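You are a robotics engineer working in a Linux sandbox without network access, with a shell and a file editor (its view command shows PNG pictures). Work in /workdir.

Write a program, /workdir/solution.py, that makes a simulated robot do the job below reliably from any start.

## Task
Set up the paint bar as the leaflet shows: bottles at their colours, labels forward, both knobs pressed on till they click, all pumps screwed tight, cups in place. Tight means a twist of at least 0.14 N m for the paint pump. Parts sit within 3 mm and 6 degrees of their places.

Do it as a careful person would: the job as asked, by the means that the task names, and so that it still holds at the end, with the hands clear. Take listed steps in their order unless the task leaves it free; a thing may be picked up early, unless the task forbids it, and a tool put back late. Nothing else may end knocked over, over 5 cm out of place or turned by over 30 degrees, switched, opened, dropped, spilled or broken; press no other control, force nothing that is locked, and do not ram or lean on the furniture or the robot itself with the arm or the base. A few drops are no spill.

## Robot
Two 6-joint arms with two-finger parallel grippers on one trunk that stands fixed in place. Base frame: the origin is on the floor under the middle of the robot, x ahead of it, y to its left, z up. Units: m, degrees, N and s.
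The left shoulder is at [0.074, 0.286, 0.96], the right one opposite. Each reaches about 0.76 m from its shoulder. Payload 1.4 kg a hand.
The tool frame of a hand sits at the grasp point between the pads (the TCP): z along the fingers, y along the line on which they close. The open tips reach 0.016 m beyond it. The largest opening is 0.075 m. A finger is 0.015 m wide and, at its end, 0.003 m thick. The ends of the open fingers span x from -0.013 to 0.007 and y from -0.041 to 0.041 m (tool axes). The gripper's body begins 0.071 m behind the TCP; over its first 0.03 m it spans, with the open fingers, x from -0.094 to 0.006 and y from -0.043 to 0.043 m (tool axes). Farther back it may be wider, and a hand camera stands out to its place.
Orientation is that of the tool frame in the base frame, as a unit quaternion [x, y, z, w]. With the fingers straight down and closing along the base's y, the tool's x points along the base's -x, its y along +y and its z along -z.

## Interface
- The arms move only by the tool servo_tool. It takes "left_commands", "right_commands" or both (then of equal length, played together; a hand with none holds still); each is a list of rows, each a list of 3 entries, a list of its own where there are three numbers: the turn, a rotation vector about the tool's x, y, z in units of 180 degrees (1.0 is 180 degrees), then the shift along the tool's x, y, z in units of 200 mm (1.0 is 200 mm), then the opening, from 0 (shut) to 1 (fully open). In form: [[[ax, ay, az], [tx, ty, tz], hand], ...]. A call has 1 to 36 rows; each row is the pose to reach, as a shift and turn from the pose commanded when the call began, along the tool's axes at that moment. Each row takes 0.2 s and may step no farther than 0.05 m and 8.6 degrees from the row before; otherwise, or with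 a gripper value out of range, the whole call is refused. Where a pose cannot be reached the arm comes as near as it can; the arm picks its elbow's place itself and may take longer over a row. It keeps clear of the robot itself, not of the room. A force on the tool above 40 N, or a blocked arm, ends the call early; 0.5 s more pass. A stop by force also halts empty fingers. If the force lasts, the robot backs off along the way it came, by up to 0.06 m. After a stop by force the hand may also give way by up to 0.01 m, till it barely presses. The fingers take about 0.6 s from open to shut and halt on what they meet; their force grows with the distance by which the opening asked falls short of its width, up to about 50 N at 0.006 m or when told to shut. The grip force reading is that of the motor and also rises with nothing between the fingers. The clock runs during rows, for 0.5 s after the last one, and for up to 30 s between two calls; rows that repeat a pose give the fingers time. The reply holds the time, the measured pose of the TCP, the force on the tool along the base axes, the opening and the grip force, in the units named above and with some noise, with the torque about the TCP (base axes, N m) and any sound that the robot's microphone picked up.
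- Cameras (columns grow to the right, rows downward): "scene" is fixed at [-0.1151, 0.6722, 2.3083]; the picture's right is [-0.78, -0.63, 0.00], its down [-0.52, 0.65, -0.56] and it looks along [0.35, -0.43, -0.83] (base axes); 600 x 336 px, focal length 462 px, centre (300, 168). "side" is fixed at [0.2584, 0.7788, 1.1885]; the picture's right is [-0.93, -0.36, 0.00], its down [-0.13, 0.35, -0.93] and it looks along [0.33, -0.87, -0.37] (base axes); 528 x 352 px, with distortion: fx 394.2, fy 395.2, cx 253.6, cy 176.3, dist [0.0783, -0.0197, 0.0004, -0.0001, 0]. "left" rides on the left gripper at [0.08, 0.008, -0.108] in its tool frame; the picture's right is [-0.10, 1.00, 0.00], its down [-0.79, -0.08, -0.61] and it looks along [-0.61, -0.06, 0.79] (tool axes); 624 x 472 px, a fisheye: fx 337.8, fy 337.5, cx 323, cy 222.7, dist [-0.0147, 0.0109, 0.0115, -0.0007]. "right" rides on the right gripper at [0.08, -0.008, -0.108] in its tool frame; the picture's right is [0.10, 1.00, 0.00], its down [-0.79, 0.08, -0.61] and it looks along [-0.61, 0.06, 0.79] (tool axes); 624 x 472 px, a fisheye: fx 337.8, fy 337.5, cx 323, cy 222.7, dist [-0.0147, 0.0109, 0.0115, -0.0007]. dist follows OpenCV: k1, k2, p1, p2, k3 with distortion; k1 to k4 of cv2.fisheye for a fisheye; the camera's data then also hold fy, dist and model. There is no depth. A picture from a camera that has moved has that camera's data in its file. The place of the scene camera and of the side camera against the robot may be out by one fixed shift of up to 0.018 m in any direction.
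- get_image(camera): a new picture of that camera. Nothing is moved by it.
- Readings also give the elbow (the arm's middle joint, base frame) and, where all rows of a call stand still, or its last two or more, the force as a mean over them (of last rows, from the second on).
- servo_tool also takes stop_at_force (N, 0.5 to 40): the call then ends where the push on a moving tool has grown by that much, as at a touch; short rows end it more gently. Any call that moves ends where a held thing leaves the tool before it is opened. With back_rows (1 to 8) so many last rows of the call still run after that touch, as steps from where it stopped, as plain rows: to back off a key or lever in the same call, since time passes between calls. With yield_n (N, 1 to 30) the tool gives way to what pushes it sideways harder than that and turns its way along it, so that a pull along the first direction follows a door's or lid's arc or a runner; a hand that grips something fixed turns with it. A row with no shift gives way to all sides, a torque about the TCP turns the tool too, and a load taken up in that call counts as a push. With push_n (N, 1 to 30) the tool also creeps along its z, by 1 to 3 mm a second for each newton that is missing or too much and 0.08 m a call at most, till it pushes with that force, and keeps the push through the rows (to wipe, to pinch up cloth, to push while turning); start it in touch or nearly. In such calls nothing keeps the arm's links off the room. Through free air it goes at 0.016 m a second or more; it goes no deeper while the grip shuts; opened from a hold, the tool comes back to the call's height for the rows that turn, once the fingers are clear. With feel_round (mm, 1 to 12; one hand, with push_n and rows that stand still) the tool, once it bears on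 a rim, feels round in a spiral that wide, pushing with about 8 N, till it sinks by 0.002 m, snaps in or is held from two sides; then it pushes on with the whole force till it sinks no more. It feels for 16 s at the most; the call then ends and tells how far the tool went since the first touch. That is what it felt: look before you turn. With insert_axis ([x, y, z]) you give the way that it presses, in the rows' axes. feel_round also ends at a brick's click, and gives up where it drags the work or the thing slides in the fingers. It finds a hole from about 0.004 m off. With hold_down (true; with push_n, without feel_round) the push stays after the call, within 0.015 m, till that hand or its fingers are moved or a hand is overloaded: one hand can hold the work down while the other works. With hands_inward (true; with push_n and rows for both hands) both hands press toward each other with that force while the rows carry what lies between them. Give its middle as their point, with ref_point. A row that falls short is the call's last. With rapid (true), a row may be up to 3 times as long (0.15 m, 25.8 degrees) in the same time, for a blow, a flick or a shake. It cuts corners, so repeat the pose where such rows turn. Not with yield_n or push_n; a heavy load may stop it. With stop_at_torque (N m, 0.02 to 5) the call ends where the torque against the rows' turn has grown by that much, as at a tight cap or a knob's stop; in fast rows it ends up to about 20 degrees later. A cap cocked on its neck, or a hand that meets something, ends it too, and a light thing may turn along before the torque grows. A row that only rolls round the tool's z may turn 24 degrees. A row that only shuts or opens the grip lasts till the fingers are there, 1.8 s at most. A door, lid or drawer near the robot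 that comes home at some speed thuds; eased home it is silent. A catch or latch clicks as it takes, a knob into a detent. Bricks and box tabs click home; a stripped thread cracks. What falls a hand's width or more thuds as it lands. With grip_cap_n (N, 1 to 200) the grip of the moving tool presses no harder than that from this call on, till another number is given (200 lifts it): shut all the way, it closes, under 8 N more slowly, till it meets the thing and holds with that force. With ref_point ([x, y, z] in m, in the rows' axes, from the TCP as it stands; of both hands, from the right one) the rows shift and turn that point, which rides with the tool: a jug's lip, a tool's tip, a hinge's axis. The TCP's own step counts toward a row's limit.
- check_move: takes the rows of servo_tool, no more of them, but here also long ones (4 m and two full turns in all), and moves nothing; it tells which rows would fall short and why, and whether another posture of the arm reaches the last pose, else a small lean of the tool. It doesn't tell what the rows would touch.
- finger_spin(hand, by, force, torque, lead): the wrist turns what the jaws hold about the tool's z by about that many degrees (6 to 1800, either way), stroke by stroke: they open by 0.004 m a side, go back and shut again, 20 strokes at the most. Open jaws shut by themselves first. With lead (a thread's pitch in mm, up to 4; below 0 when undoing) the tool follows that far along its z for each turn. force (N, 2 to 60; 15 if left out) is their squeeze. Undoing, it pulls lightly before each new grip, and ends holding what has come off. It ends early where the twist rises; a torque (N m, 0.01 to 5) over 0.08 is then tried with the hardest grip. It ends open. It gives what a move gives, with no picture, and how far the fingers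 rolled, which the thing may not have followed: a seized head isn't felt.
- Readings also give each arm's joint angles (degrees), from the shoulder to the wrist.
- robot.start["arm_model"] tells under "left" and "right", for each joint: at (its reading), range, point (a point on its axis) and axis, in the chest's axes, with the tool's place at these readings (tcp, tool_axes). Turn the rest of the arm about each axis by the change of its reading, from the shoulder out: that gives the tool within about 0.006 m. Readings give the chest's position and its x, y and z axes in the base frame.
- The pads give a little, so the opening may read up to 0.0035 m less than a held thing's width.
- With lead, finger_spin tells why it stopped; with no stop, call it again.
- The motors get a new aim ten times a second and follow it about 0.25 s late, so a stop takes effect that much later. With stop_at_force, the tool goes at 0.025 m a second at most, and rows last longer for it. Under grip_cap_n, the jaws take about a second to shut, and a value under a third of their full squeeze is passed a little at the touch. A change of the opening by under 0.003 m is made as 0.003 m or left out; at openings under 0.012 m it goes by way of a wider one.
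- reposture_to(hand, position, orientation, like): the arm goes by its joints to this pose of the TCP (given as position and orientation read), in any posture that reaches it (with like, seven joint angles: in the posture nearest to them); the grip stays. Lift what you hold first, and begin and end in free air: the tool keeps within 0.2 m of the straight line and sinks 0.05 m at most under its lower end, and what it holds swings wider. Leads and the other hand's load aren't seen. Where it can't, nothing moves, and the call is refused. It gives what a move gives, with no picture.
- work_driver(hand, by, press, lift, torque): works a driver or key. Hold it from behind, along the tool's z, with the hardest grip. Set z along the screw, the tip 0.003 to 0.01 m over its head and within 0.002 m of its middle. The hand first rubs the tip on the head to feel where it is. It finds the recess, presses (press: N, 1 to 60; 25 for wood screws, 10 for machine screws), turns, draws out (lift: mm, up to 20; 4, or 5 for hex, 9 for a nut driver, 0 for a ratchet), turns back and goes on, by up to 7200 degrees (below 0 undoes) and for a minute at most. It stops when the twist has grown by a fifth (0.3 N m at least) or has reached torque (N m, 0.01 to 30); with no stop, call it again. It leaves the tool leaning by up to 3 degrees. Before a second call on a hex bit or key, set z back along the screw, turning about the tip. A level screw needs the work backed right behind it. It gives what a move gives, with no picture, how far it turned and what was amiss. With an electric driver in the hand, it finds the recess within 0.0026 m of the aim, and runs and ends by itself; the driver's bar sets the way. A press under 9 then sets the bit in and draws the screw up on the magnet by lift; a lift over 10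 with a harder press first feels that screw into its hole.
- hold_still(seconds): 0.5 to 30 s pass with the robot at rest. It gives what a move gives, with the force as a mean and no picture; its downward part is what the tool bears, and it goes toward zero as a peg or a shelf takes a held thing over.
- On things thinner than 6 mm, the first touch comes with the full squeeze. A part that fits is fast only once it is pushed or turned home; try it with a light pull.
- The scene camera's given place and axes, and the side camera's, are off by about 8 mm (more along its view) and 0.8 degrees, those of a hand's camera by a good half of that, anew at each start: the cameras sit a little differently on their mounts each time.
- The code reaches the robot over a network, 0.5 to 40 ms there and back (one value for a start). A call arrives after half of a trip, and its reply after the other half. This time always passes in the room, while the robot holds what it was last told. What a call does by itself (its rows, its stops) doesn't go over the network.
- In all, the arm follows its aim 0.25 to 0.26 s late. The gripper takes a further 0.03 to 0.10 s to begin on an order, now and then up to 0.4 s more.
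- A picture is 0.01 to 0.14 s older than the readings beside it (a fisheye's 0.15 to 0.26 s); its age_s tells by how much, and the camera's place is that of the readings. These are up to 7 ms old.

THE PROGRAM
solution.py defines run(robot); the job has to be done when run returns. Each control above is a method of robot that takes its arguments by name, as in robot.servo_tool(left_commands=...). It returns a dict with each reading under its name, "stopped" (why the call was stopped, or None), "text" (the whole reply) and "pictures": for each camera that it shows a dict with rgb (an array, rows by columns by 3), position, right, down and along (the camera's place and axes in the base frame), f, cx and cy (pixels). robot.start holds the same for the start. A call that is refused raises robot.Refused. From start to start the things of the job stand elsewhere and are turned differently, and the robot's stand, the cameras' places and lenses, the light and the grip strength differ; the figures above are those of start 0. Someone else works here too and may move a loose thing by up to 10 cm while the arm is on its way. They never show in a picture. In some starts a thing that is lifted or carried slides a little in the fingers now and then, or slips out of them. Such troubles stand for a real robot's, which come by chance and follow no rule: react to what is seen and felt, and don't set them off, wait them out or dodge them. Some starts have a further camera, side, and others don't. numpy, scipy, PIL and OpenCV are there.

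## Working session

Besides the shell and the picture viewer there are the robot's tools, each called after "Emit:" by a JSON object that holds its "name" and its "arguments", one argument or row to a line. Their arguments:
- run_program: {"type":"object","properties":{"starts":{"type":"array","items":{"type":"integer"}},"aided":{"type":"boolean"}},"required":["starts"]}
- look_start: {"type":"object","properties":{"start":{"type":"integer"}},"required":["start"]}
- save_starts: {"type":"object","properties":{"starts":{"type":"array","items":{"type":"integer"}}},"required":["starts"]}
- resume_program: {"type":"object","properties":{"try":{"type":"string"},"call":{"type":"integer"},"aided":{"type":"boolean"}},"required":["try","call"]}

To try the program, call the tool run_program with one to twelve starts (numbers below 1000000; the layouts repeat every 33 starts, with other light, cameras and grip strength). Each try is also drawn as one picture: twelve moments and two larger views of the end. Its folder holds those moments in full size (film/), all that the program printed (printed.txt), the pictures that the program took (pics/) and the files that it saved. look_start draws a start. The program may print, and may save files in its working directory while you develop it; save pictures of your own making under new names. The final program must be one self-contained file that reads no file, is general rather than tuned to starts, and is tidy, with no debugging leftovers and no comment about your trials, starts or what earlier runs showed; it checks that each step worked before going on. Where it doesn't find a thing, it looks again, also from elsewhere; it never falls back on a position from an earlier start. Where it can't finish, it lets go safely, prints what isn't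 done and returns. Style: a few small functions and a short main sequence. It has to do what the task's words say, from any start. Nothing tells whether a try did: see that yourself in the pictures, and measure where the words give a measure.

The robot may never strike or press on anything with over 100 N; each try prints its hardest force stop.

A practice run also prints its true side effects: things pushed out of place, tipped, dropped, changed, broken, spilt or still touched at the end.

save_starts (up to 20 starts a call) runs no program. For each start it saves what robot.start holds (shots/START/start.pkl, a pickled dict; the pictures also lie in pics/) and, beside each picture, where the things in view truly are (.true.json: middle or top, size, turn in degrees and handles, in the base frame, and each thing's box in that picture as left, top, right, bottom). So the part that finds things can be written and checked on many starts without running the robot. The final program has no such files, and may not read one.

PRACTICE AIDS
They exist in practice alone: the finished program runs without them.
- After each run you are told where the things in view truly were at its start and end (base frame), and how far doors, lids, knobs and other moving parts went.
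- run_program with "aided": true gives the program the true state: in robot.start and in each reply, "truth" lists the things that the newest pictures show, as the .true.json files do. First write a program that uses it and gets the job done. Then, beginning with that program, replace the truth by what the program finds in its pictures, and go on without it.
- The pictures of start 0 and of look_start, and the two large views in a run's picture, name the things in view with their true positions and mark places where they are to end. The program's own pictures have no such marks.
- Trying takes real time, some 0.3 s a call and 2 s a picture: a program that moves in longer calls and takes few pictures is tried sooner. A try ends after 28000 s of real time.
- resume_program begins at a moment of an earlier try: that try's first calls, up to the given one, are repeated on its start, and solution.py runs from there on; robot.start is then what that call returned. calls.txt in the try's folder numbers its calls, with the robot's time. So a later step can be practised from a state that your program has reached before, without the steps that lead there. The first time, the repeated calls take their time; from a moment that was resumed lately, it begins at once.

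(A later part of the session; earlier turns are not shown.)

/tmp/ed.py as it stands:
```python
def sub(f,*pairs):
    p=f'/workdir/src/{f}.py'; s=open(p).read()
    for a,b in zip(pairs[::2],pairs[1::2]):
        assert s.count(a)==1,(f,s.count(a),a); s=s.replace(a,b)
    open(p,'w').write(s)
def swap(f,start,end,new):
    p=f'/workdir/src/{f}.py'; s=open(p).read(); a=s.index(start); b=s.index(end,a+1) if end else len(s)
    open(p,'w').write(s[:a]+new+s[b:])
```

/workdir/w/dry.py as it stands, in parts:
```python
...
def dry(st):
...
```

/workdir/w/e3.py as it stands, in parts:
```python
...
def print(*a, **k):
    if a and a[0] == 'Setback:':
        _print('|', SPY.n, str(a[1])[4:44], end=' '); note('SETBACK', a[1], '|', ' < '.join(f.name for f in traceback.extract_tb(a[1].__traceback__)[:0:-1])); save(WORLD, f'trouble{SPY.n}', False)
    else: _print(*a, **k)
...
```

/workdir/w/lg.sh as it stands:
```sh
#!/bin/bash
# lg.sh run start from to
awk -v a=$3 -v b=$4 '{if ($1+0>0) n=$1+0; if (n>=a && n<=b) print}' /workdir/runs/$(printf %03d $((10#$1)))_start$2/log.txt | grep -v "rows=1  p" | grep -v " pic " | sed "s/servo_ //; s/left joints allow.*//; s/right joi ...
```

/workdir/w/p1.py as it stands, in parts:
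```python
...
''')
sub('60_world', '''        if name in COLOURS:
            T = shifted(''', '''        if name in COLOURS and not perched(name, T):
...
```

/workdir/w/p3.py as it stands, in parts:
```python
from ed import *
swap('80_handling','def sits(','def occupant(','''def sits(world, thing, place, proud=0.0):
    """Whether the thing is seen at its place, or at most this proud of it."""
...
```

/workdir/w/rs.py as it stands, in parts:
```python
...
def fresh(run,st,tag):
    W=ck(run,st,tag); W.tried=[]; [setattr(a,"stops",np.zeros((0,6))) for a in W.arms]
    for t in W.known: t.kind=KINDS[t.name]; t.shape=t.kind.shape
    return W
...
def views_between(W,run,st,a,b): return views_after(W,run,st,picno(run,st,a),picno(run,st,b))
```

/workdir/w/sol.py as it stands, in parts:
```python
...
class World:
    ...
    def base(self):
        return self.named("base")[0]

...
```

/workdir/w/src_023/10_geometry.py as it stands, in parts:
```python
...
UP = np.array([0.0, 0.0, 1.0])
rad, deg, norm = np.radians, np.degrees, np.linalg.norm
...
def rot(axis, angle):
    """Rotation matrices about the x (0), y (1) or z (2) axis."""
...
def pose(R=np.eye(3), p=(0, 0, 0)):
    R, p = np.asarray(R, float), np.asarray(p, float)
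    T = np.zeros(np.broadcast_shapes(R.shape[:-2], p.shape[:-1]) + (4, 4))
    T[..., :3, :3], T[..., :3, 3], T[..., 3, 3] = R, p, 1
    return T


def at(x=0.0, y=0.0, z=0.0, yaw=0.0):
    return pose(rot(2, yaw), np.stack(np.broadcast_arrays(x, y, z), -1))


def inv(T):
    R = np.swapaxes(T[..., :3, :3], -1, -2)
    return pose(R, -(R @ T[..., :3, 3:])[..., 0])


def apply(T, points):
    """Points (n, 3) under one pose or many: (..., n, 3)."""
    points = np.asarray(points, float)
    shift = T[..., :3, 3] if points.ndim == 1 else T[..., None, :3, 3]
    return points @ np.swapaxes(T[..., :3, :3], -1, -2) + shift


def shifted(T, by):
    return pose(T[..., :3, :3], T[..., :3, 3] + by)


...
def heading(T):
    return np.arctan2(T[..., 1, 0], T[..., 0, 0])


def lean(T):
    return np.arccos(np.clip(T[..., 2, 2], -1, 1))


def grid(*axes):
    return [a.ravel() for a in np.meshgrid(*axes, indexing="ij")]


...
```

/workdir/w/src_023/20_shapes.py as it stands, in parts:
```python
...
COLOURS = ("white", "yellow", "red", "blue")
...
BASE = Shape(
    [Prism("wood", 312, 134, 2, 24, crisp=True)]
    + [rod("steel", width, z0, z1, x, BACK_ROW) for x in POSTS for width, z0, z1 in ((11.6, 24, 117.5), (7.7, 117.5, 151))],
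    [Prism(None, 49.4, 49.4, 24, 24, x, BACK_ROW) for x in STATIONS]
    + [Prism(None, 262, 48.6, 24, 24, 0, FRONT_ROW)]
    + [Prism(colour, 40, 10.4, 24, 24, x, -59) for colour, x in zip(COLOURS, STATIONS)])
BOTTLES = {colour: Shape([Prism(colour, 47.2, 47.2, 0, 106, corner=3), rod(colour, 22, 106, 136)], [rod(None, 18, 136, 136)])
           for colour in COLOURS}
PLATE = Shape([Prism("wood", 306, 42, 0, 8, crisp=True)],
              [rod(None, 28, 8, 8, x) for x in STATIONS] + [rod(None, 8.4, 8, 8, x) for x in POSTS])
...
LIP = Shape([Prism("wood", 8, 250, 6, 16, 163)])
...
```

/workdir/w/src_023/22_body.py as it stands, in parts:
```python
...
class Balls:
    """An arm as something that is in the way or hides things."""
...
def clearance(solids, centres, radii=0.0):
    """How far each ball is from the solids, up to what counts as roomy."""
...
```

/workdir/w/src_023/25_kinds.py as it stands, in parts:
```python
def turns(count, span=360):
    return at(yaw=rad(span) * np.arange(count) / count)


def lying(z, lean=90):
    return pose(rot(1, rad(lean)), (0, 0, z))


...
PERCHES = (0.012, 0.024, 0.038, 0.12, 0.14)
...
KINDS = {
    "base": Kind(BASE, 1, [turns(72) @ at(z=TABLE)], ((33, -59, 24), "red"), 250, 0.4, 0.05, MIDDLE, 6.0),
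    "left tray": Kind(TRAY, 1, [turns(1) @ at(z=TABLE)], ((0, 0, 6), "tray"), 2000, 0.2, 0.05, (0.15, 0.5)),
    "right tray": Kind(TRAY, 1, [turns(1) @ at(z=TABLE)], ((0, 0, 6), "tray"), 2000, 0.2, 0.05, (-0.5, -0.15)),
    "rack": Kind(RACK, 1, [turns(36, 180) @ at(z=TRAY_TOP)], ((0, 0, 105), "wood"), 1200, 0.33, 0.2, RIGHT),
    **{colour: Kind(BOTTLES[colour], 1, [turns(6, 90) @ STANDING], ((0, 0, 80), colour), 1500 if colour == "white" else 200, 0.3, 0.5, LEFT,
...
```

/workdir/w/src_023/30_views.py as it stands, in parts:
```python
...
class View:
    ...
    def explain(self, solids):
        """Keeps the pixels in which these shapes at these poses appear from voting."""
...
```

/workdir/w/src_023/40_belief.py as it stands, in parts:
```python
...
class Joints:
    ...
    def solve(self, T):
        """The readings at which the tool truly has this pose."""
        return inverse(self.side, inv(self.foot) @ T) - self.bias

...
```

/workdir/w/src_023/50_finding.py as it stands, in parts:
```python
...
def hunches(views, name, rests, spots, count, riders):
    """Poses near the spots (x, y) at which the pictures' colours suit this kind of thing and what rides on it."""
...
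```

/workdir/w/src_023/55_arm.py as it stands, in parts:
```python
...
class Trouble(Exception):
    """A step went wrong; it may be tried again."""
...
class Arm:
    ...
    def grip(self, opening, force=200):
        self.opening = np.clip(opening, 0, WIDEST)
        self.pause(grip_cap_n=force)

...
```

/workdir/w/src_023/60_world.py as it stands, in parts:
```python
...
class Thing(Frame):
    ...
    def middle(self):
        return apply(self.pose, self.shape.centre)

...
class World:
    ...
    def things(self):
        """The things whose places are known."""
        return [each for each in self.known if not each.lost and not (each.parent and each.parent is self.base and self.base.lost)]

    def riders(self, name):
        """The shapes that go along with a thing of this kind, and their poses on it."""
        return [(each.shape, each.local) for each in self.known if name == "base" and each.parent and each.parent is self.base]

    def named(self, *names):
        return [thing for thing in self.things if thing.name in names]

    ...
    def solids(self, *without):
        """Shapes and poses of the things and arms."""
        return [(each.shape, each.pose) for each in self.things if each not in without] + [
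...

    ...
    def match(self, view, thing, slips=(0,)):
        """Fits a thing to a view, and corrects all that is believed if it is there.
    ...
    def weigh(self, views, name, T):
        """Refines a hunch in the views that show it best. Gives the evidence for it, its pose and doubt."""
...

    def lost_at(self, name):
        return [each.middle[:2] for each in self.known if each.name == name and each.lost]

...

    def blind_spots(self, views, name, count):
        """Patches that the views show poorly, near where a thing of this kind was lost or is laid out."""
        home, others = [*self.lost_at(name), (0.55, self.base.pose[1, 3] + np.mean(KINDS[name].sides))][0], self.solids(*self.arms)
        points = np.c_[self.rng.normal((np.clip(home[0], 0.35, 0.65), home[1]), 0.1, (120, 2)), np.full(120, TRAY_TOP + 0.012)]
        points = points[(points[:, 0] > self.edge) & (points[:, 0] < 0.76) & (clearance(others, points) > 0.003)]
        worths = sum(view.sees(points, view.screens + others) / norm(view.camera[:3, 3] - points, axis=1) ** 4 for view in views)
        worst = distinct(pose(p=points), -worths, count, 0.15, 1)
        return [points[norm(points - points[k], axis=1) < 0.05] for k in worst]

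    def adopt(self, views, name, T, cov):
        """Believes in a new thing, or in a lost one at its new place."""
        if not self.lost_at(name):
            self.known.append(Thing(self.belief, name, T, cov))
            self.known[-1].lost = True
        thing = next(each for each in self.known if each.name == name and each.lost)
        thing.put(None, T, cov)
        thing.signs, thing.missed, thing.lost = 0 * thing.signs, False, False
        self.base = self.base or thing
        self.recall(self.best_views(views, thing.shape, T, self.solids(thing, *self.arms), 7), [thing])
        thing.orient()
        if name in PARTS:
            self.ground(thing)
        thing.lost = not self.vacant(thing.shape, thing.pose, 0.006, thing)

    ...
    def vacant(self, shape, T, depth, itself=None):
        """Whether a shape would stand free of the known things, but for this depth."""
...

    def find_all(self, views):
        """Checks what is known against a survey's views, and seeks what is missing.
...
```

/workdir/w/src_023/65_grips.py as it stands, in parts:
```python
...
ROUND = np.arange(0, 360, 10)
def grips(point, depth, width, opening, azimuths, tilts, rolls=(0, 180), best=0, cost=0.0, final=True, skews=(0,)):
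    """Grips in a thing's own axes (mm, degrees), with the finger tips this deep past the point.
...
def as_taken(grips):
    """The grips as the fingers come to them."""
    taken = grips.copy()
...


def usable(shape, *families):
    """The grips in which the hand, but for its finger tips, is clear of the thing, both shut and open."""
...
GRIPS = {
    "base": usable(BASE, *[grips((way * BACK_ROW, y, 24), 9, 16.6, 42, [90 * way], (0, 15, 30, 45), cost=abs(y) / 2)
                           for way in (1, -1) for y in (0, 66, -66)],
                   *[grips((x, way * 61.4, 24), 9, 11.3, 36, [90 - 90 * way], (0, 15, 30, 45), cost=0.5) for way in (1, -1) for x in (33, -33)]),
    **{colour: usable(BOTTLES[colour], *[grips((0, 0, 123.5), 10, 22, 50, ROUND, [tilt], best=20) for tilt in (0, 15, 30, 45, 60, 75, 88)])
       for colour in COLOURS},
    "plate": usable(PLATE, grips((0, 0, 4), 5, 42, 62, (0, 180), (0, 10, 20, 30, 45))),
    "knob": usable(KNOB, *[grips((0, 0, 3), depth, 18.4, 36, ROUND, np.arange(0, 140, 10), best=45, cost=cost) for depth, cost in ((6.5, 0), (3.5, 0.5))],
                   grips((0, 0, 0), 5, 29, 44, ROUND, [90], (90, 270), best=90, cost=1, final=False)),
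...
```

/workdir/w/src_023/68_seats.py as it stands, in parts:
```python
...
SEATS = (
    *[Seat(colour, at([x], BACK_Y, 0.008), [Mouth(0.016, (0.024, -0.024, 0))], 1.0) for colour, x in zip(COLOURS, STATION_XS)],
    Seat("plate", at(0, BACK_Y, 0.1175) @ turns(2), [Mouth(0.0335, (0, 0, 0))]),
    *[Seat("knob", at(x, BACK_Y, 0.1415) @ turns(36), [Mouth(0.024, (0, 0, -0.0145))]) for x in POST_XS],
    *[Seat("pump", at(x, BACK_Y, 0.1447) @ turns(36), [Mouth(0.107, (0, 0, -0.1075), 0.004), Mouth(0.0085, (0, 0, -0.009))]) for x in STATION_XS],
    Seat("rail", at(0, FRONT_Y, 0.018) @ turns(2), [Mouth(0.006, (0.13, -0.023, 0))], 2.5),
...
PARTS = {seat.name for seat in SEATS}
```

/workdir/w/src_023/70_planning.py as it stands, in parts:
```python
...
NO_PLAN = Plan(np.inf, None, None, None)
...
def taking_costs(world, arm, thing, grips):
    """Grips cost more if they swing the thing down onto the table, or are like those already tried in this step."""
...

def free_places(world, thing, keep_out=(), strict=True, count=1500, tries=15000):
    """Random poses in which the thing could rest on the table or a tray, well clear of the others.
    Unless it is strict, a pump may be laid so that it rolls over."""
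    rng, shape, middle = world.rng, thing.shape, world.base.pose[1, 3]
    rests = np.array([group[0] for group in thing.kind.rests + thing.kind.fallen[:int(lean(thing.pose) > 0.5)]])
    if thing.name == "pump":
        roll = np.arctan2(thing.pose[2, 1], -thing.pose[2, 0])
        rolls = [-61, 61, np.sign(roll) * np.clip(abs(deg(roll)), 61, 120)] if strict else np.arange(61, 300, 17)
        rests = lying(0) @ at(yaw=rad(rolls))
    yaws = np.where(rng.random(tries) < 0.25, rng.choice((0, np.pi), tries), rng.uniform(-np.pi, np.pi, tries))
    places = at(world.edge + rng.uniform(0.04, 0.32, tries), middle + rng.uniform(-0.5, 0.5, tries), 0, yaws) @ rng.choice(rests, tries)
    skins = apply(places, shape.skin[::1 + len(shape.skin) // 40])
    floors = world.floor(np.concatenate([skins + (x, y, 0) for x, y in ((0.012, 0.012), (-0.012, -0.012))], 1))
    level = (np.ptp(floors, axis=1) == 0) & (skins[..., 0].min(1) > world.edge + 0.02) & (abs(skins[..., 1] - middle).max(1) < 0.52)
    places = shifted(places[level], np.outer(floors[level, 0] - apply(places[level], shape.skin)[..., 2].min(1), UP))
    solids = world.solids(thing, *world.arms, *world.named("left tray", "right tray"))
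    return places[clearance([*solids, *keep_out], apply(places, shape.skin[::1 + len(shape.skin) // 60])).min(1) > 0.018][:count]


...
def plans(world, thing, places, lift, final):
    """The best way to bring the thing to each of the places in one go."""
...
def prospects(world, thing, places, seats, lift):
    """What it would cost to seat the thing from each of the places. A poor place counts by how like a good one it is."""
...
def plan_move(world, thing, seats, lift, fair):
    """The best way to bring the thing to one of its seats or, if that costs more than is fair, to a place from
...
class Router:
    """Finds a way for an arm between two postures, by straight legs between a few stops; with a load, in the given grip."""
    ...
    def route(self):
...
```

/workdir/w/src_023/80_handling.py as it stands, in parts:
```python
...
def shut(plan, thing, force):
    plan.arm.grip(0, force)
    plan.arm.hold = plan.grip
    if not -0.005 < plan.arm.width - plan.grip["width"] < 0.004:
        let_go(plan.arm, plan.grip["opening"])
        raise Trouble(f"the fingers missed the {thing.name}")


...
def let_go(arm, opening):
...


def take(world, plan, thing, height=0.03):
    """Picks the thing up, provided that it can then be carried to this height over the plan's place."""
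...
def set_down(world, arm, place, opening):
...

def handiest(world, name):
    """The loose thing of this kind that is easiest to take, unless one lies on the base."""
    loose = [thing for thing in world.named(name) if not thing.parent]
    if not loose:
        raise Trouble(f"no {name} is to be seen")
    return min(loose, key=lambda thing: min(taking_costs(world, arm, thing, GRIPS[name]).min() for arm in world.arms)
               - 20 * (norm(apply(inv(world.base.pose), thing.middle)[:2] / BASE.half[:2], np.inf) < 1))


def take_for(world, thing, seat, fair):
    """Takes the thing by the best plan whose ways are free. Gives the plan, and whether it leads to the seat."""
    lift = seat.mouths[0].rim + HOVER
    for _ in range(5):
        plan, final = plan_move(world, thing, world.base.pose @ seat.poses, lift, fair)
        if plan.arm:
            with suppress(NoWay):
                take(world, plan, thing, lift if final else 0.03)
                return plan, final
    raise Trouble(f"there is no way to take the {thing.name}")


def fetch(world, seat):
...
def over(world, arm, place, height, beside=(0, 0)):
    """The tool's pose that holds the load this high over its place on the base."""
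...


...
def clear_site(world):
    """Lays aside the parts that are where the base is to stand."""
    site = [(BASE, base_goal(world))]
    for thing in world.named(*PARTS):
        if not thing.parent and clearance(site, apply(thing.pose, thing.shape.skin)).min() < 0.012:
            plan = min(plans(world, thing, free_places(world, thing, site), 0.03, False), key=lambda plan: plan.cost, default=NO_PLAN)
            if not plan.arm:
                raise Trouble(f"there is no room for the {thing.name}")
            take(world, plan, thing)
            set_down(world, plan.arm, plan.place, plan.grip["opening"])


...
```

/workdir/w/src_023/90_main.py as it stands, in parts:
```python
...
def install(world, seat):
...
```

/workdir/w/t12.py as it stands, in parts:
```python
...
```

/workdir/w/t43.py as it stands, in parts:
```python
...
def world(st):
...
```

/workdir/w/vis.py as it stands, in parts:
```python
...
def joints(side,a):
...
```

View /workdir/w/a.png

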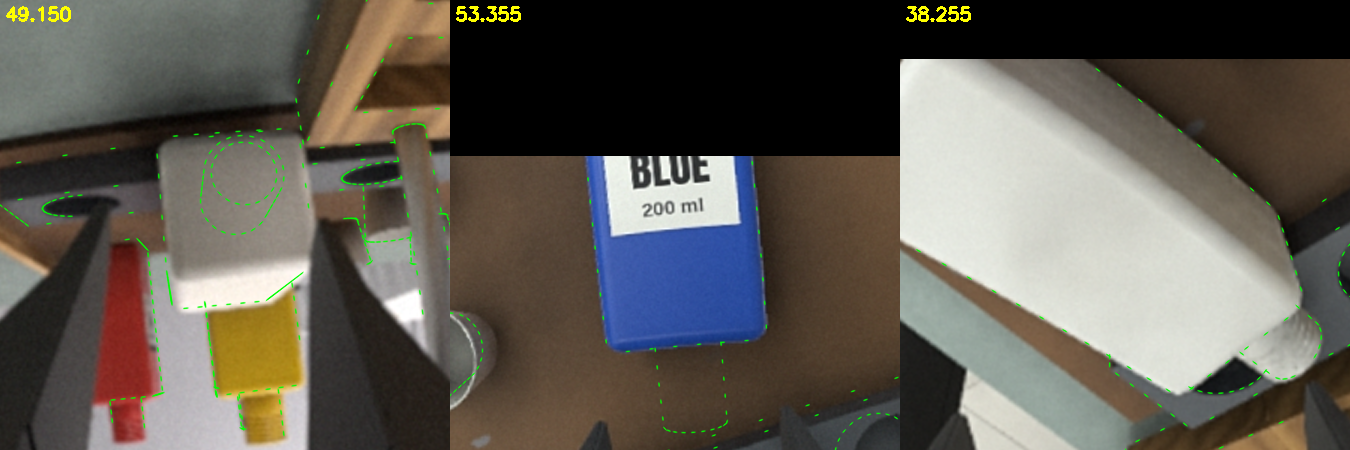

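```bash
cd /workdir/w; W=150 ./lg.sh 23 40 990 1378 | grep "^# look\|^# take\|SETB\|^# width\|^# done\|^# sits" | cut -c1-150 | sed 's/ \(whi\|red\|yel\|blu\|rai\) [0-9.]*\/[0-9]*!*([0-9]*)//g' | tail -32; echo;  W=150 ./lg.sh 23 6 2030 2272 | grep "^# look\|^# take\|SETB\|^# width\|^# done\|^# sits\|missing" | cut -c1-150 | sed 's/ \(whi\|red\|yel\|blu\|rai\|pum\|pla\|kno\) [0-9.]*\/[0-9]*!*([0-9]*)//g' | tail -12
```

```text
# look 1086 l bas 0.60/98(1) cup 0.67/27(1)
# look 1088 r bas 0.56/205(1) cup 0.40/16!(1) cup 0.71/22(1)
# look 1091 l bas 0.62/100(1) cup 0.67/27(0)
# look 1093 r bas 0.56/203(0) cup 0.28/16!(1) cup 0.74/22(0)
# look 1119 l bas 0.59/86(1) cup 0.26/22!(0)
# look 1121 r bas 0.56/172(1) cup 0.60/22(0)
# sits 5.5 cup true [-26. -27. 52.] yaw -120 tilt 52 z [0.763, 0.82] | mine [-35.4 -19.2 43.7] yaw -29.4 tilt 1.4
# look 1126 l bas 0.56/102(1) cup 0.14/28!(0)
# look 1128 r bas 0.56/194(1) cup 0.23/15!(1) cup 0.59/22(1)
# SETBACK the cup is not to be seen over its seat | line_up < lower_in < insert < insert < install
# look 1130 l cup 0.53/26(6)
# look 1165 l cup 0.40/15!(1)
# look 1171 l cup 0.11/25!(2)
# take cup left cost 3.0 tilt 15 w 38 signs [0.]
# look 1175 l cup 0.07/25!(2)
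# look 1178 l cup 0.07/25!(2)
# SETBACK the fingers do not get round the cup | reach_for < take < take < take_for < fetch < install
# take cup left cost 5.1 tilt 30 w 38 signs [0.]
# look 1291 l cup 0.58/37(1) cup 0.57/10(2)
# look 1295 l cup 0.56/37(1)
# look 1300 l cup 0.68/27(0)
# width 37.2 cup true [-117. -96. 46.] yaw 18 tilt 0 z [0.769, 0.802] | mine [-118.2 -97. 45.3] yaw 107.5 tilt 0.4
# look 1308 l bas 0.55/269(1) cup 0.72/27(0) cup 0.76/22(1) cup 0.71/22(1)
# look 1310 r bas 0.54/173(3) cup 0.25/28!(1) cup 0.67/23(1) cup 0.58/22(1)
# look 1317 l bas 0.55/244(1) cup 0.49/12(1) cup 0.59/21(0) cup 0.73/22(1)
# look 1319 r bas 0.54/160(0) cup 0.24/12!(0) cup 0.68/23(1) cup 0.65/22(1)
# sits -0.6 cup true [-33. -28. 38.] yaw -29 tilt 1 z [0.762, 0.795] | mine [-33.6 -27.8 38.1] yaw 60.2 tilt 0.1
# look 1323 r bas 0.55/182(1) cup 0.50/22!(0) cup 0.68/23(1) cup 0.64/22(1)
# sits -0.6
# done cup true [-33. -27. 38.] yaw -29 tilt 0 z [0.762, 0.794] | mine [-33.1 -27.4 38.8] yaw 60.0 tilt 0.3
# SETBACK no cup is to be seen | handiest < fetch < install
# SETBACK there is no way to take the cup | take_for < fetch < install

# width 36.3 cup true [-285. -47. 51.] yaw -147 tilt 0 z [0.775, 0.808] | mine [-286.1 -45.8 52.1] yaw 79.1 tilt 0.4
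# look 2202 l bas 0.67/120(2) cup 0.68/14(1) cup 0.53/17(1)
# look 2204 r bas 0.63/142(1) cup 0.33/13!(1) cup 0.78/22(0)
# look 2210 l bas 0.70/117(1) cup 0.73/14(1) cup 0.61/18(0) cup 0.77/23(1)
# look 2212 r bas 0.62/128(0) cup 0.71/22(1)
# sits -2.5 cup true [-32. -28. 38.] yaw -17 tilt 0 z [0.762, 0.794] | mine [-33.2 -28.6 36.3] yaw -150.0 tilt 0.1
# look 2216 r bas 0.62/151(0) cup 0.56/9!(1) cup 0.76/22(0)
# sits -2.5
# done cup true [-32. -28. 38.] yaw -17 tilt 0 z [0.762, 0.794] | mine [-33. -27.7 38.7] yaw -150.0 tilt 0.1
# SETBACK no cup is to be seen | handiest < fetch < install
# missing []
# SETBACK there is no way to take the cup | take_for < fetch < install
```

```bash
cd /workdir/w; cat > p2.py <<'E'
from ed import *
sub('65_grips', '''    **{colour: usable(BOTTLES[colour], *[grips((0, 0, 123.5), 10, 22, 50, ROUND, [tilt], best=20) for tilt in (0, 15, 30, 45, 60, 75, 88)])
       for colour in COLOURS},
    "plate": usable(PLATE, grips((0, 0, 4), 5, 42, 62, (0, 180), (0, 10, 20, 30, 45))),
''', '''    **dict.fromkeys(COLOURS, usable(
        BOTTLES["white"], grips((0, 0, 123.5), 10, 22, 50, ROUND, (0, 15, 30, 45, 60, 75, 88), best=20),
        *[grips((0, 0, z), 4, 47.2, opening, (0, 90, 180, 270), np.arange(30, 151, 15), best=60, cost=cost + abs(z - 60) / 40, final=False)
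          for z in (20, 40, 60, 85) for opening, cost in ((66, 1), (58, 2))])),
    "plate": usable(PLATE, *[grips((x, 0, 4), 5, 42, opening, (0, 180), (0, 10, 20, 30, 45), cost=cost + abs(x) / 30)
                             for x in range(-66, 67, 22) for opening, cost in ((62, 0), (53, 1))]),
''')
swap('80_handling', 'def handiest(', 'def take_for(', '''def loose_parts(world, *names):
    return [thing for thing in world.named(*names) if not thing.parent]


def difficulty(world, thing):
    return min(taking_costs(world, arm, thing, GRIPS[thing.name]).min() for arm in world.arms)


def handiest(world, name):
    """The loose thing of this kind that is easiest to take, unless one lies on the base."""
    if not (loose := loose_parts(world, name)):
        raise Trouble(f"no {name} is to be seen")
    return min(loose, key=lambda thing: difficulty(world, thing)
               - 20 * (norm(apply(inv(world.base.pose), thing.middle)[:2] / BASE.half[:2], np.inf) < 1))


def lay_aside(world, thing, keep_out):
    """Moves a thing to a free place outside these solids. Tells whether there was a way."""
    plan = min(plans(world, thing, free_places(world, thing, keep_out), 0.03, False), key=lambda plan: plan.cost, default=NO_PLAN)
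    if plan.arm:
        take(world, plan, thing)
        set_down(world, plan.arm, plan.place, plan.grip["opening"])
    return bool(plan.arm)


def make_room(world, thing):
    """If the thing is hard to take, lays aside the loose part that is most in the way."""
    skin, now, costs = apply(thing.pose, thing.shape.skin), difficulty(world, thing), {}
    for other in loose_parts(world, *PARTS) if now > 9 else ():
        place, apart = other.local, clearance([(other.shape, other.pose)], skin).min()
        if other is not thing and apart < 0.1:
            other.local = shifted(place, -UP)
            costs[other] = min(difficulty(world, thing), 50) + 30 * apart
            other.local = place
    for other in sorted(costs, key=costs.get):
        if costs[other] < now - 2 and lay_aside(world, other, [(Balls(skin, np.full(len(skin), 0.08)), np.eye(4))]):
            return


''')
sub('80_handling', '''    for _ in range(5):
        plan, final = plan_move(world, thing, world.base.pose @ seat.poses, lift, fair)
        if plan.arm:
            with suppress(NoWay):
                take(world, plan, thing, lift if final else 0.03)
                return plan, final
    raise''', '''    for _ in range(5):
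        with suppress(NoWay):
            make_room(world, thing)
            plan, final = plan_move(world, thing, world.base.pose @ seat.poses, lift, fair)
            if plan.arm:
                take(world, plan, thing, lift if final else 0.03)
                return plan, final
    thing.lost = True
    raise''',
'''    for thing in world.named(*PARTS):
        if not thing.parent and clearance(site, apply(thing.pose, thing.shape.skin)).min() < 0.012:
            plan = min(plans(world, thing, free_places(world, thing, site), 0.03, False), key=lambda plan: plan.cost, default=NO_PLAN)
            if not plan.arm:
                raise Trouble(f"there is no room for the {thing.name}")
            take(world, plan, thing)
            set_down(world, plan.arm, plan.place, plan.grip["opening"])
''', '''    for thing in loose_parts(world, *PARTS):
        if clearance(site, apply(thing.pose, thing.shape.skin)).min() < 0.012 and not lay_aside(world, thing, site):
            raise Trouble(f"there is no room for the {thing.name}")
''',
'''        let_go(plan.arm, plan.grip["opening"])
        raise Trouble(f"the fingers missed''', '''        let_go(plan.arm, plan.grip["opening"])
        thing.lost = not thing.parent
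        raise Trouble(f"the fingers missed''')
E
python p2.py; cat ed.py; grep -n "class Balls" -A22 ../src/22_body.py; grep -n "^def clearance" -A16 ../src/*.py | cut -d- -f3- | cut -c1-160
```

```text
def sub(f,*pairs):
    p=f'/workdir/src/{f}.py'; s=open(p).read()
    for a,b in zip(pairs[::2],pairs[1::2]):
        assert s.count(a)==1,(f,s.count(a),a); s=s.replace(a,b)
    open(p,'w').write(s)
def swap(f,start,end,new):
    p=f'/workdir/src/{f}.py'; s=open(p).read(); a=s.index(start); b=s.index(end,a+1) if end else len(s)
    open(p,'w').write(s[:a]+new+s[b:])
37:class Balls:
38-    """An arm as something that is in the way or hides things."""
39-
40-    def __init__(self, centres, radii):
41-        self.centres, self.radii = centres, radii
42-        low, high = (centres - radii[:, None]).min(0), (centres + radii[:, None]).max(0)
43-        self.centre, self.half = (low + high) / 2, (high - low) / 2
44-
45-    def distance(self, points):
46-        return (cdist(points, self.centres) - self.radii).min(-1)
47-
48-    def hides(self, eye, points):
49-        rays, centres = points - eye, self.centres - eye
50-        along = np.clip(rays @ centres.T / (rays ** 2).sum(1)[:, None], 0, 1)
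51-        return (norm(along[..., None] * rays[:, None] - centres, axis=-1) < self.radii + 0.001).any(1)
52-
53-
54-TRUNK = Shape([Prism(None, 400, 960, 500, 905, -45)] + [rod(None, 150, 905, 1030, 60, 300 * way) for way in SIDES.values()])
55-TABLE_TOP = Shape([Prism(None, 1000, 2400, -60, 0, 500)])
56-ROOMY = 0.04
57-
58-
59-def clearance(solids, centres, radii=0.0):
../src/22_body.py:59:def clearance(solids, centres, radii=0.0):
    """How far each ball is from the solids, up to what counts as roomy."""
    flat, reach = centres.reshape(-1, 3), np.broadcast_to(radii, centres.shape[:-1]).ravel()
    free = np.full(len(flat), ROOMY)
    for shape, T in solids:
        near = np.flatnonzero(abs(flat[:, 2] - apply(T, shape.centre)[2]) < abs(T[2, :3]) @ shape.half + reach + ROOMY)
        local = apply(inv(T), flat[near])
        close = (abs(local - shape.centre) - shape.half).max(1) < reach[near] + free[near]
        if close.any():
            near = near[close]
            free[near] = np.minimum(free[near], shape.distance(local[close]) - reach[near])
    return free.reshape(centres.shape[:-1])


def unhidden(eye, points, solids):
    """Which of the points the eye sees past the solids."""
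    seen = np.ones(len(points), bool)
```

```bash
cd /workdir/w; cat > p3.py <<'E'
from ed import *
sub('80_handling', '''        place, apart = other.local, clearance([(other.shape, other.pose)], skin).min()
''', '''        place, apart = other.local, cdist(skin, apply(other.pose, other.shape.skin)).min()
''')
swap('60_world', '    def lost_at(', '    def blind_spots(', '''    def lost(self, name):
        return [each for each in self.known if each.name == name and each.lost]

    def guesses(self, views, name, spots, count):
        """Poses to try for a missing thing. One that was lost may still be there, or have fallen over or onto something."""
        kind, lost = KINDS[name], self.lost(name)
        groups = [(rests, spots) for rests in kind.rests + kind.fallen * bool(lost)]
        if lost and name in PARTS:
            near = spots[cdist(spots, [each.middle[:2] for each in lost]).min(1) < 0.16]
            groups += [(shifted(rests, UP * height), near) for rests, _ in groups for height in PERCHES]
        return [each.pose for each in lost] + [T for group in groups for T in hunches(views, name, *group, count, self.riders(name))]

    def verdicts(self, views, name, guesses):
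        """The guesses weighed, the best first, but for those that run into known things."""
        shape = KINDS[name].shape
        weighed = [self.weigh(views, name, T) for T in guesses if self.vacant(shape, T, 0.008)]
        return sorted((each for each in weighed if self.vacant(shape, each[1], 0.004)), key=lambda each: -each[0])

    def search(self, views, name, area):
        """Adds the things of a kind that the views show within the area (x0, x1, y0, y1) and that are not known yet.
        If one is still missing, the best guesses and some blind spots are kept as leads."""
        kind, known = KINDS[name], -1
        while known < (known := len(self.named(name))) < kind.number:
            spots = np.stack(grid(np.arange(*area[:2], 0.005), np.arange(*area[2:], 0.005)), 1)
            for twin in self.named(name):
                spots = spots[norm(spots - twin.pose[:2, 3], axis=1) > 0.022]
            for view in views if self.surveys else ():
                view.explain([(LIP if "tray" in each.name else each.shape, each.pose) for each in self.things if each is not self.base])
            verdicts = self.verdicts(views, name, self.guesses(views, name, spots, 3 + 2 * (kind.number - known)))
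            if self.lost(name) and name in (*COLOURS, "cup"):
                end_for_end = pose(rot(0, np.pi), UP * kind.shape.solids[0].z1)
                verdicts += self.verdicts(views, name, [T @ end_for_end for _, T, _ in verdicts[:3]])
                verdicts.sort(key=lambda each: -each[0])
            for evidence, T, cov in verdicts:
                if len(self.named(name)) < kind.number and evidence > max(1.5, 0.7 * verdicts[0][0]) and self.vacant(kind.shape, T, 0.004):
                    self.adopt(views, name, T, 4 * cov)
            if known == len(self.named(name)) and name in PARTS:
                self.leads += [apply(T, kind.shape.skin) for _, T, _ in verdicts[:2]] + self.blind_spots(views, name, 2)

''')
sub('60_world', '''        home, others = [*self.lost_at(name), (0.55, self.base.pose[1, 3] + np.mean(KINDS[name].sides))][0], self.solids(*self.arms)
''', '''        lost, others = self.lost(name), self.solids(*self.arms)
        home = lost[0].middle if lost else (0.55, self.base.pose[1, 3] + np.mean(KINDS[name].sides))
''', '''        if not self.lost_at(name):
''', '''        if not self.lost(name):
''', '''        thing = next(each for each in self.known if each.name == name and each.lost)
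''', '''        thing = min(self.lost(name), key=lambda each: norm(each.pose[:3, 3] - T[:3, 3]))
''')
E
python p3.py; cat > t82.py <<'E'
from rs import *
import time,re
def first_survey(run,st,n):
    ns=[int(l.split()[0]) for l in open(f'/workdir/runs/{run:03d}_start{st}/log.txt',errors='ignore') if re.match(r'\d+ pic',l)]
    ns=[k for k in ns if k>n]; return ns
for run,st,n,name,true in ((23,49,159,'white',(507,102)),(23,53,366,'blue',(566,330)),(23,51,292,'yellow',(535,299)),(23,6,2270,'cup',(370,331)),(23,6,2320,'cup',(370,331)),(23,40,1377,'cup',(348,463)),(23,40,1427,'cup',(348,463)))[int(sys.argv[1]):int(sys.argv[2])]:
    W=fresh(run,st,f'trouble{n}'); W.setbacks=1
    t=[x for x in W.known if x.name==name and not x.parent][0]; t.lost=True
    ns=first_survey(run,st,n); V=views_between(W,run,st,n,ns[15]); t0=time.time()
    _v=World.verdicts
    def v(s,*a):
        r=_v(s,*a); print('   ',' | '.join('%.1f %s l%.0f'%(e,(1e3*apply(T,t.shape.centre)).round().astype(int).tolist(),deg(lean(T))) for e,T,_ in r[:4])); return r
    World.verdicts=v; W.find_all(V); World.verdicts=_v
    print(st,len(V),'%.0fs'%(time.time()-t0),t.name,t.lost,(1e3*t.middle).round(),'lean %.0f'%deg(lean(t.pose)),true,[x.name for x in W.known if x.lost],'cost',difficulty(W,t))
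E
(python t82.py 0 3 > o1.txt 2>&1 &) ; python t82.py 3 7; sleep 5; cat o1.txt
```

```text
    1.2 [373, 327, 755] l81 | -0.4 [783, -241, 765] l75 | -0.6 [370, 330, 759] l172 | -0.7 [794, -241, 763] l80
    4.1 [373, 330, 757] l93 | -0.4 [370, 329, 759] l8 | -0.4 [784, -241, 765] l105
6 16 8s cup False [371. 328. 763.] lean 83 (370, 331) [] cost 2.73664921254194
    0.2 [482, -85, 775] l8 | 0.0 [478, 1, 792] l69 | -0.1 [793, -239, 762] l78 | -0.3 [793, -234, 763] l79
    0.0 [478, 1, 792] l111 | -0.6 [793, -239, 762] l102
6 16 7s cup True [481. -89. 774.] lean 9 (370, 331) ['cup'] cost inf
    8.9 [344, 466, 763] l83 | 7.6 [344, 466, 762] l87 | 1.5 [345, 466, 763] l39 | -0.1 [348, 452, 759] l128
    2.3 [347, 466, 761] l93 | 1.7 [344, 464, 761] l99 | -0.3 [345, 464, 764] l137
40 16 10s cup False [345. 466. 763.] lean 83 (348, 463) [] cost 2.7423648803966145
    7.8 [344, 466, 763] l83 | 0.8 [343, 466, 765] l104 | 0.0 [848, 249, 758] l1 | 0.0 [836, 232, 764] l4
    1.8 [346, 466, 760] l98 | 0.0 [848, 249, 758] l179 | -0.0 [343, 466, 765] l76
40 16 9s cup False [344. 466. 763.] lean 83 (348, 463) [] cost 2.870311211755116
```

```bash
cd /workdir/w; sleep 20; cat o1.txt; cat > t83.py <<'E'
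from rs import *
W=fresh(23,40,'trouble1377'); W.setbacks=1; t=loose_parts(W,'cup')[0]; seat=SEATS[15]
P=free_places(W,t); print(len(P), np.unique(deg(lean(P)).round(),return_counts=True))
pl=plans(W,t,P,0.03,False); c=np.array([p.cost for p in pl]); print([(l,np.isfinite(c[abs(deg(lean(P))-l)<1]).sum(),c[abs(deg(lean(P))-l)<1].min()) for l in (0,82)])
for k in range(3):
    plan,final=plan_move(W,t,W.base.pose@seat.poses,0.023,7); print(plan.cost,final,plan.arm and (plan.grip['width'],deg(lean(plan.place)),plan.place[:3,3]))
    arm=plan.arm; ends = shifted(np.array([t.pose @ as_taken(plan.grip)["pose"], plan.place @ plan.grip["pose"]]), np.outer((0.03, 0.03), UP))
    print(Router(W, arm, arm.joints.solve(ends), t, plan.grip).route() is not None)
print(deg(W.arms[0].joints.q), W.arms[0].pose[:3,3])
E
python t83.py;  W=150 ./lg.sh 23 40 1370 1378 | cut -c1-150 | tail -5
```

```text
    7.0 [496, 70, 786] l90 | 6.9 [496, 70, 786] l89 | 6.8 [496, 70, 786] l89 | 6.6 [496, 70, 786] l89
    11.2 [498, 100, 784] l91 | 11.2 [498, 100, 784] l91 | 11.2 [498, 100, 784] l91
49 16 29s white False [498. 100. 785.] lean 90 (507, 102) [] cost 5.373987846428056
    7.2 [570, 293, 771] l92 | 4.8 [566, 293, 775] l85 | 4.7 [570, 295, 770] l90 | 4.5 [569, 292, 770] l90
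    15.8 [578, 322, 769] l90 | 12.6 [578, 321, 770] l89 | 11.9 [575, 321, 773] l94
53 16 18s blue False [578. 322. 770.] lean 91 (566, 330) [] cost 3.2512717161085187
    13.3 [534, 296, 771] l91 | 9.7 [538, 266, 770] l90 | 6.6 [538, 267, 771] l95 | 2.1 [533, 267, 777] l85
    14.2 [534, 296, 769] l90 | 10.9 [531, 296, 774] l85 | 9.0 [538, 266, 771] l89
51 16 18s yellow False [534. 296. 770.] lean 90 (535, 299) [] cost 3.96310588447439
1500 (array([ 0., 82.]), array([760, 740]))
[(0, np.int64(0), np.float64(inf)), (82, np.int64(0), np.float64(inf))]
inf True None
1377 t=1834.4 r rows=7 p=[ 265.3 -470.3 1028.7] F=[0.0, 0.2, -0.3] w=75.0 err=[-1.5 3.3 -1.3] 0.4 
# missing []
# SETBACK there is no way to take the cup | take_for < fetch < install
# [trouble1377] call 1377 t=1834 cpu=225
1378 t=1850.7 l rows=8 p=[ 333.1 302.5 1005.2] F=[0.3, 0.2, 0.9] w=75.0 err=[-0.8 -1.8 -1.5] 0.3 Traceback (most recent call last):
  File "/workdir/w/t83.py", line 7, in <module>
    arm=plan.arm; ends = shifted(np.array([t.pose @ as_taken(plan.grip)["pose"], plan.place @ plan.grip["pose"]]), np.outer((0.03, 0.03), UP))
                                                    ~~~~~~~~^^^^^^^^^^^
  File "<string>", line 1368, in as_taken
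AttributeError: 'NoneType' object has no attribute 'copy'
```

```bash
cd /workdir/w; cat > p4.py <<'E'
from ed import *
swap('70_planning', 'def free_places(', '    yaws = np.where(', '''def ways_to_lay(thing, strict):
    """How a thing may be put down. One that lies keeps the same side up.
    A pump lies with its spout aside, but unless this is strict, it may be laid so that it rolls over."""
    roll = np.arctan2(thing.pose[2, 1], -thing.pose[2, 0])
    if thing.name == "pump":
        return lying(0) @ at(yaw=rad([-61, 61, np.sign(roll) * np.clip(abs(deg(roll)), 61, 120)] if strict else np.arange(61, 300, 17)))
    if lean(thing.pose) < 0.5:
        return np.array([group[0] for group in thing.kind.rests])
    rolls = at(yaw=[np.round(roll / rad(90)) * rad(90) if thing.name in COLOURS else roll]) if lean(thing.pose) < 2.5 else turns(4)
    return np.concatenate([group[0] @ rolls for group in thing.kind.rests + thing.kind.fallen[:1]])


def free_places(world, thing, keep_out=(), strict=True, count=1500, tries=15000):
    """Random poses in which the thing could rest on the table or a tray, well clear of the others."""
    rng, shape, middle, rests = world.rng, thing.shape, world.base.pose[1, 3], ways_to_lay(thing, strict)
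''')
E
python p4.py; cat dry.py
```

```text
# kinematic dry run, no pictures
from t12 import *
import vis
class Dry:
    Refused=KeyboardInterrupt
    def __init__(s,W): s.W=W; s.t=0; s.n=0; s.st={a.side:[forward(a.side,a.joints.q),a.width] for a in W.arms}; s.width=None; s.twist=0
    def reply(s):
        r={'stopped':None}
        for k,(T,w) in s.st.items(): r.update({k+'_position':T[:3,3],k+'_orientation':Rotation.from_matrix(T[:3,:3]).as_quat(),k+'_width':w,k+'_contact_force':[0,0,0],k+'_ft_torque':[0,0,s.twist],k+'_grasp_force':0,'heard':'snap'})
        return r
    def servo_tool(s,**k):
        for side in SIDES:
            if rows:=k.get(side+'_commands'):
                assert len(rows)<=36; P=np.array([np.eye(4)]+[pose(Rotation.from_rotvec(np.pi*np.array(r[0])).as_matrix(),0.2*np.array(r[1])) for r in rows]); g=gap(P[:-1],P[1:])
                assert norm(g[:,:3],axis=1).max()<rad(8.6) and norm(g[:,3:],axis=1).max()<0.05,(deg(norm(g[:,:3],axis=1).max()),norm(g[:,3:],axis=1).max())
                s.st[side]=[s.st[side][0]@P[-1],rows[-1][2]*WIDEST or s.width]; s.t+=0.5+0.2*len(rows); s.n+=1
        return s.reply()
vis.STIFFNESS=vis.STIFFNESS*1e3; vis.SLACK=vis.SLACK*1e-3; vis.SLACK_GAIN=vis.SLACK_GAIN*0; vis.true_of=lambda *a:0; vis.note=lambda *a:0
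HOOK=[]
def dry(st):
    W=get(st)[0] if isinstance(st,int) else ck(*st); R=Dry(W)
    W.setbacks=0; W.tried=[]
    for a in W.arms: a.stops=np.zeros((0,6)); a.heard=[]; a.robot=R; a.order,a.slack,a.trim=a.joints.q,np.zeros(6),np.zeros(6)
    for t in W.things: t.kind=KINDS[t.name]; t.shape=t.kind.shape; t.missed=False; t.fast=False
    def look(arm,*things):
        R.t+=0.7
        for t in things:
            if t.name in FACES: t.signs=np.eye(len(t.signs))[0]*2
        return list(things)
    W.look=look; return W,R
_reach=reach_for
def reach_for(world,plan,thing):
    plan.arm.robot.width=plan.grip['width']; OUT.append('%s:%s%.1f/t%d/w%d'%(thing.name[:2],plan.arm.side[0],plan.cost,deg(np.arccos(-(thing.pose@plan.grip['pose'])[2,2])),1e3*plan.grip['width'])); _reach(world,plan,thing)
vis.reach_for=reach_for; OUT=[]
_turn=turn_once
def turn_once(world,pump):
    z=pump.local[2,3]; _turn(world,pump); OUT[-1]='(%s%d)'%(OUT[-1][3],round((z-pump.local[2,3])/PITCH*360)); pump.fast=pump.local[2,3]<0.1447-0.0058
vis.turn_once=turn_once
if __name__=='__main__':
    for st in sys.argv[1:]:
        W,R=dry(int(st) if st.isdigit() else st.split(':')); t=time.time(); OUT.clear()
        for seat in SEATS:
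            try:
                W.tried=[]
                if not is_done(W,seat): install(W,seat)
            except Trouble as e:
                OUT.append(str(e).upper()); import traceback; OUT.append('<'.join(f.name for f in traceback.extract_tb(e.__traceback__)[:0:-1])); l,W.look=W.look,None; rb=[a.robot for a in W.arms]; [setattr(a,'robot',None) for a in W.arms]; pickle.dump(W,open(f'/tmp/dry{len(OUT)}.pkl','wb')) if 0 else None; W.look=l; [setattr(a,'robot',R) for a in W.arms]
                if HOOK: HOOK[0](W,e)
                for a in W.arms:
                    if a.load: a.load.put(W.base,W.base.pose@seat.poses[0],spread(1,1))
                    a.load=None; a.joints.stand_at(posture(a,*SURVEY[-1])); a.order=a.joints.q; R.st[a.side][0]=forward(a.side,a.order)
        print(st,' '.join(OUT),'| sim %.0f s, %d calls, cpu %.0f'%(R.t,R.n,time.time()-t),flush=True)
```

```bash
cd /workdir/w; cat > t84.py <<'E'
from dry import *
import rs,re,dry as D
def ns_after(run,st,n): return [k for l in open(f'/workdir/runs/{run:03d}_start{st}/log.txt',errors='ignore') if re.match(r'\d+ pic',l) and (k:=int(l.split()[0]))>n]
CASES=((23,64,268,'red',2,0),(23,38,255,'white',0,0),(23,49,159,'white',0,1),(23,53,366,'blue',3,1),(23,51,292,'yellow',1,1),(23,6,2270,'cup',15,1),(23,40,1377,'cup',15,0),(23,40,451,'plate',4,0),(22,31,235,'yellow',1,1))
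for run,st,n,name,k,again in CASES[int(sys.argv[1])::2]:
    W=rs.fresh(run,st,f'trouble{n}'); W.setbacks=1
    if again:
        t=[x for x in W.known if x.name==name and not x.parent][0]; t.lost=True
        W.find_all(rs.views_between(W,run,st,n,ns_after(run,st,n)[15]))
    D.ck=lambda *a:W; W,R=D.dry(('x',)); OUT.clear(); t0=time.time()
    for tries in range(3):
        try: install(W,SEATS[k]); break
        except Trouble as e:
            OUT.append(str(e).upper()); W.setbacks+=1
            for t in W.known: t.lost=t.lost and t.name!=name
    print(st,' '.join(OUT),'cpu %.0f'%(time.time()-t0),flush=True)
E
(python t84.py 0 > o1.txt 2>&1 &) ; python t84.py 1; sleep 45; cat o1.txt
```

```text
38 wh:l3.0/t16/w47 wh:l3.0/t14/w47 wh:l3.7/t44/w47 wh:l3.4/t29/w47 wh:l4.2/t29/w47 THERE IS NO WAY TO SEAT THE WHITE wh:l6.3/t14/w47 wh:l3.7/t14/w47 wh:l6.3/t44/w47 wh:l7.3/t44/w47 wh:l9.3/t44/w47 THERE IS NO WAY TO SEAT THE WHITE wh:l7.9/t14/w47 wh:l4.9/t44/w47 wh:l9.7/t14/w47 wh:l4.2/t29/w47 wh:l9.3/t44/w47 THERE IS NO WAY TO SEAT THE WHITE cpu 19
53 bl:l4.4/t19/w22 cpu 7
6 cu:l3.6/t29/w37 cpu 2
40 pl:l3.5/t9/w42 cpu 2
64 re:l6.3/t29/w47 re:r3.3/t30/w22 cpu 3
49 wh:r6.2/t44/w47 wh:r4.9/t24/w22 cpu 6
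51 ye:l7.9/t14/w47 ye:r3.0/t48/w22 cpu 3
40 cu:l3.6/t11/w37 cu:l2.1/t52/w38 cpu 4
31 ye:l1.6/t17/w22 ye:l1.4/t30/w22 cpu 6
```

```bash
cd /workdir/w; cat > t85.py <<'E'
from dry import *
import rs,dry as D
W=rs.fresh(23,38,'trouble255'); D.ck=lambda *a:W; W,R=D.dry(('x',)); t=W.named('white')[0]; seat=SEATS[0]
for k in range(3):
    P=free_places(W,t); pl=plans(W,t,P,0.03,False); c=np.array([p.cost for p in pl]); L=deg(lean(P))
    print([(l,(abs(L-l)<1).sum(),np.isfinite(c[abs(L-l)<1]).sum(),c[abs(L-l)<1].min().round(1)) for l in (0,90)])
    ok=np.where(np.isfinite(c))[0][:300]; pr=prospects(W,t,P[ok],W.base.pose@seat.poses,0.028); print([(l,pr[abs(L[ok]-l)<1].min(initial=99)) for l in (0,90)])
    plan,final=take_for(W,t,seat,7); print(final,plan.cost,deg(lean(plan.place)),plan.place[:3,3],plan.place[:3,2]); set_down(W,plan.arm,plan.place,plan.grip['opening'])
print(W.base.pose[:3,3],heading(W.base.pose),[(x.name,(1e3*x.middle).round().tolist()) for x in W.named(*COLOURS,'rail')])
E
python t85.py
```

```text
[(0, np.int64(1102), np.int64(0), np.float64(inf)), (90, np.int64(398), np.int64(76), np.float64(3.0))]
[(0, np.float64(99.0)), (90, np.float64(20.0))]
False 3.036986092680671 90.0 [0.43 0.41 0.76] [1. 0. 0.]
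[(0, np.int64(1088), np.int64(0), np.float64(inf)), (90, np.int64(412), np.int64(74), np.float64(3.0))]
[(0, np.float64(99.0)), (90, np.float64(20.0))]
False 3.144946265584538 90.0 [0.46 0.42 0.76] [1. 0. 0.]
[(0, np.int64(1109), np.int64(0), np.float64(inf)), (90, np.int64(391), np.int64(67), np.float64(3.7))]
[(0, np.float64(99.0)), (90, np.float64(20.0))]
False 3.586506859089523 90.0 [0.52 0.42 0.76] [1. 0. 0.]
[ 0.45 -0.08  0.74] -1.5688568076915852 [('blue', [573.0, 306.0, 814.0]), ('red', [771.0, 285.0, 808.0]), ('yellow', [568.0, 225.0, 815.0]), ('white', [593.0, 415.0, 764.0]), ('rail', [548.0, 127.0, 754.0])]
```

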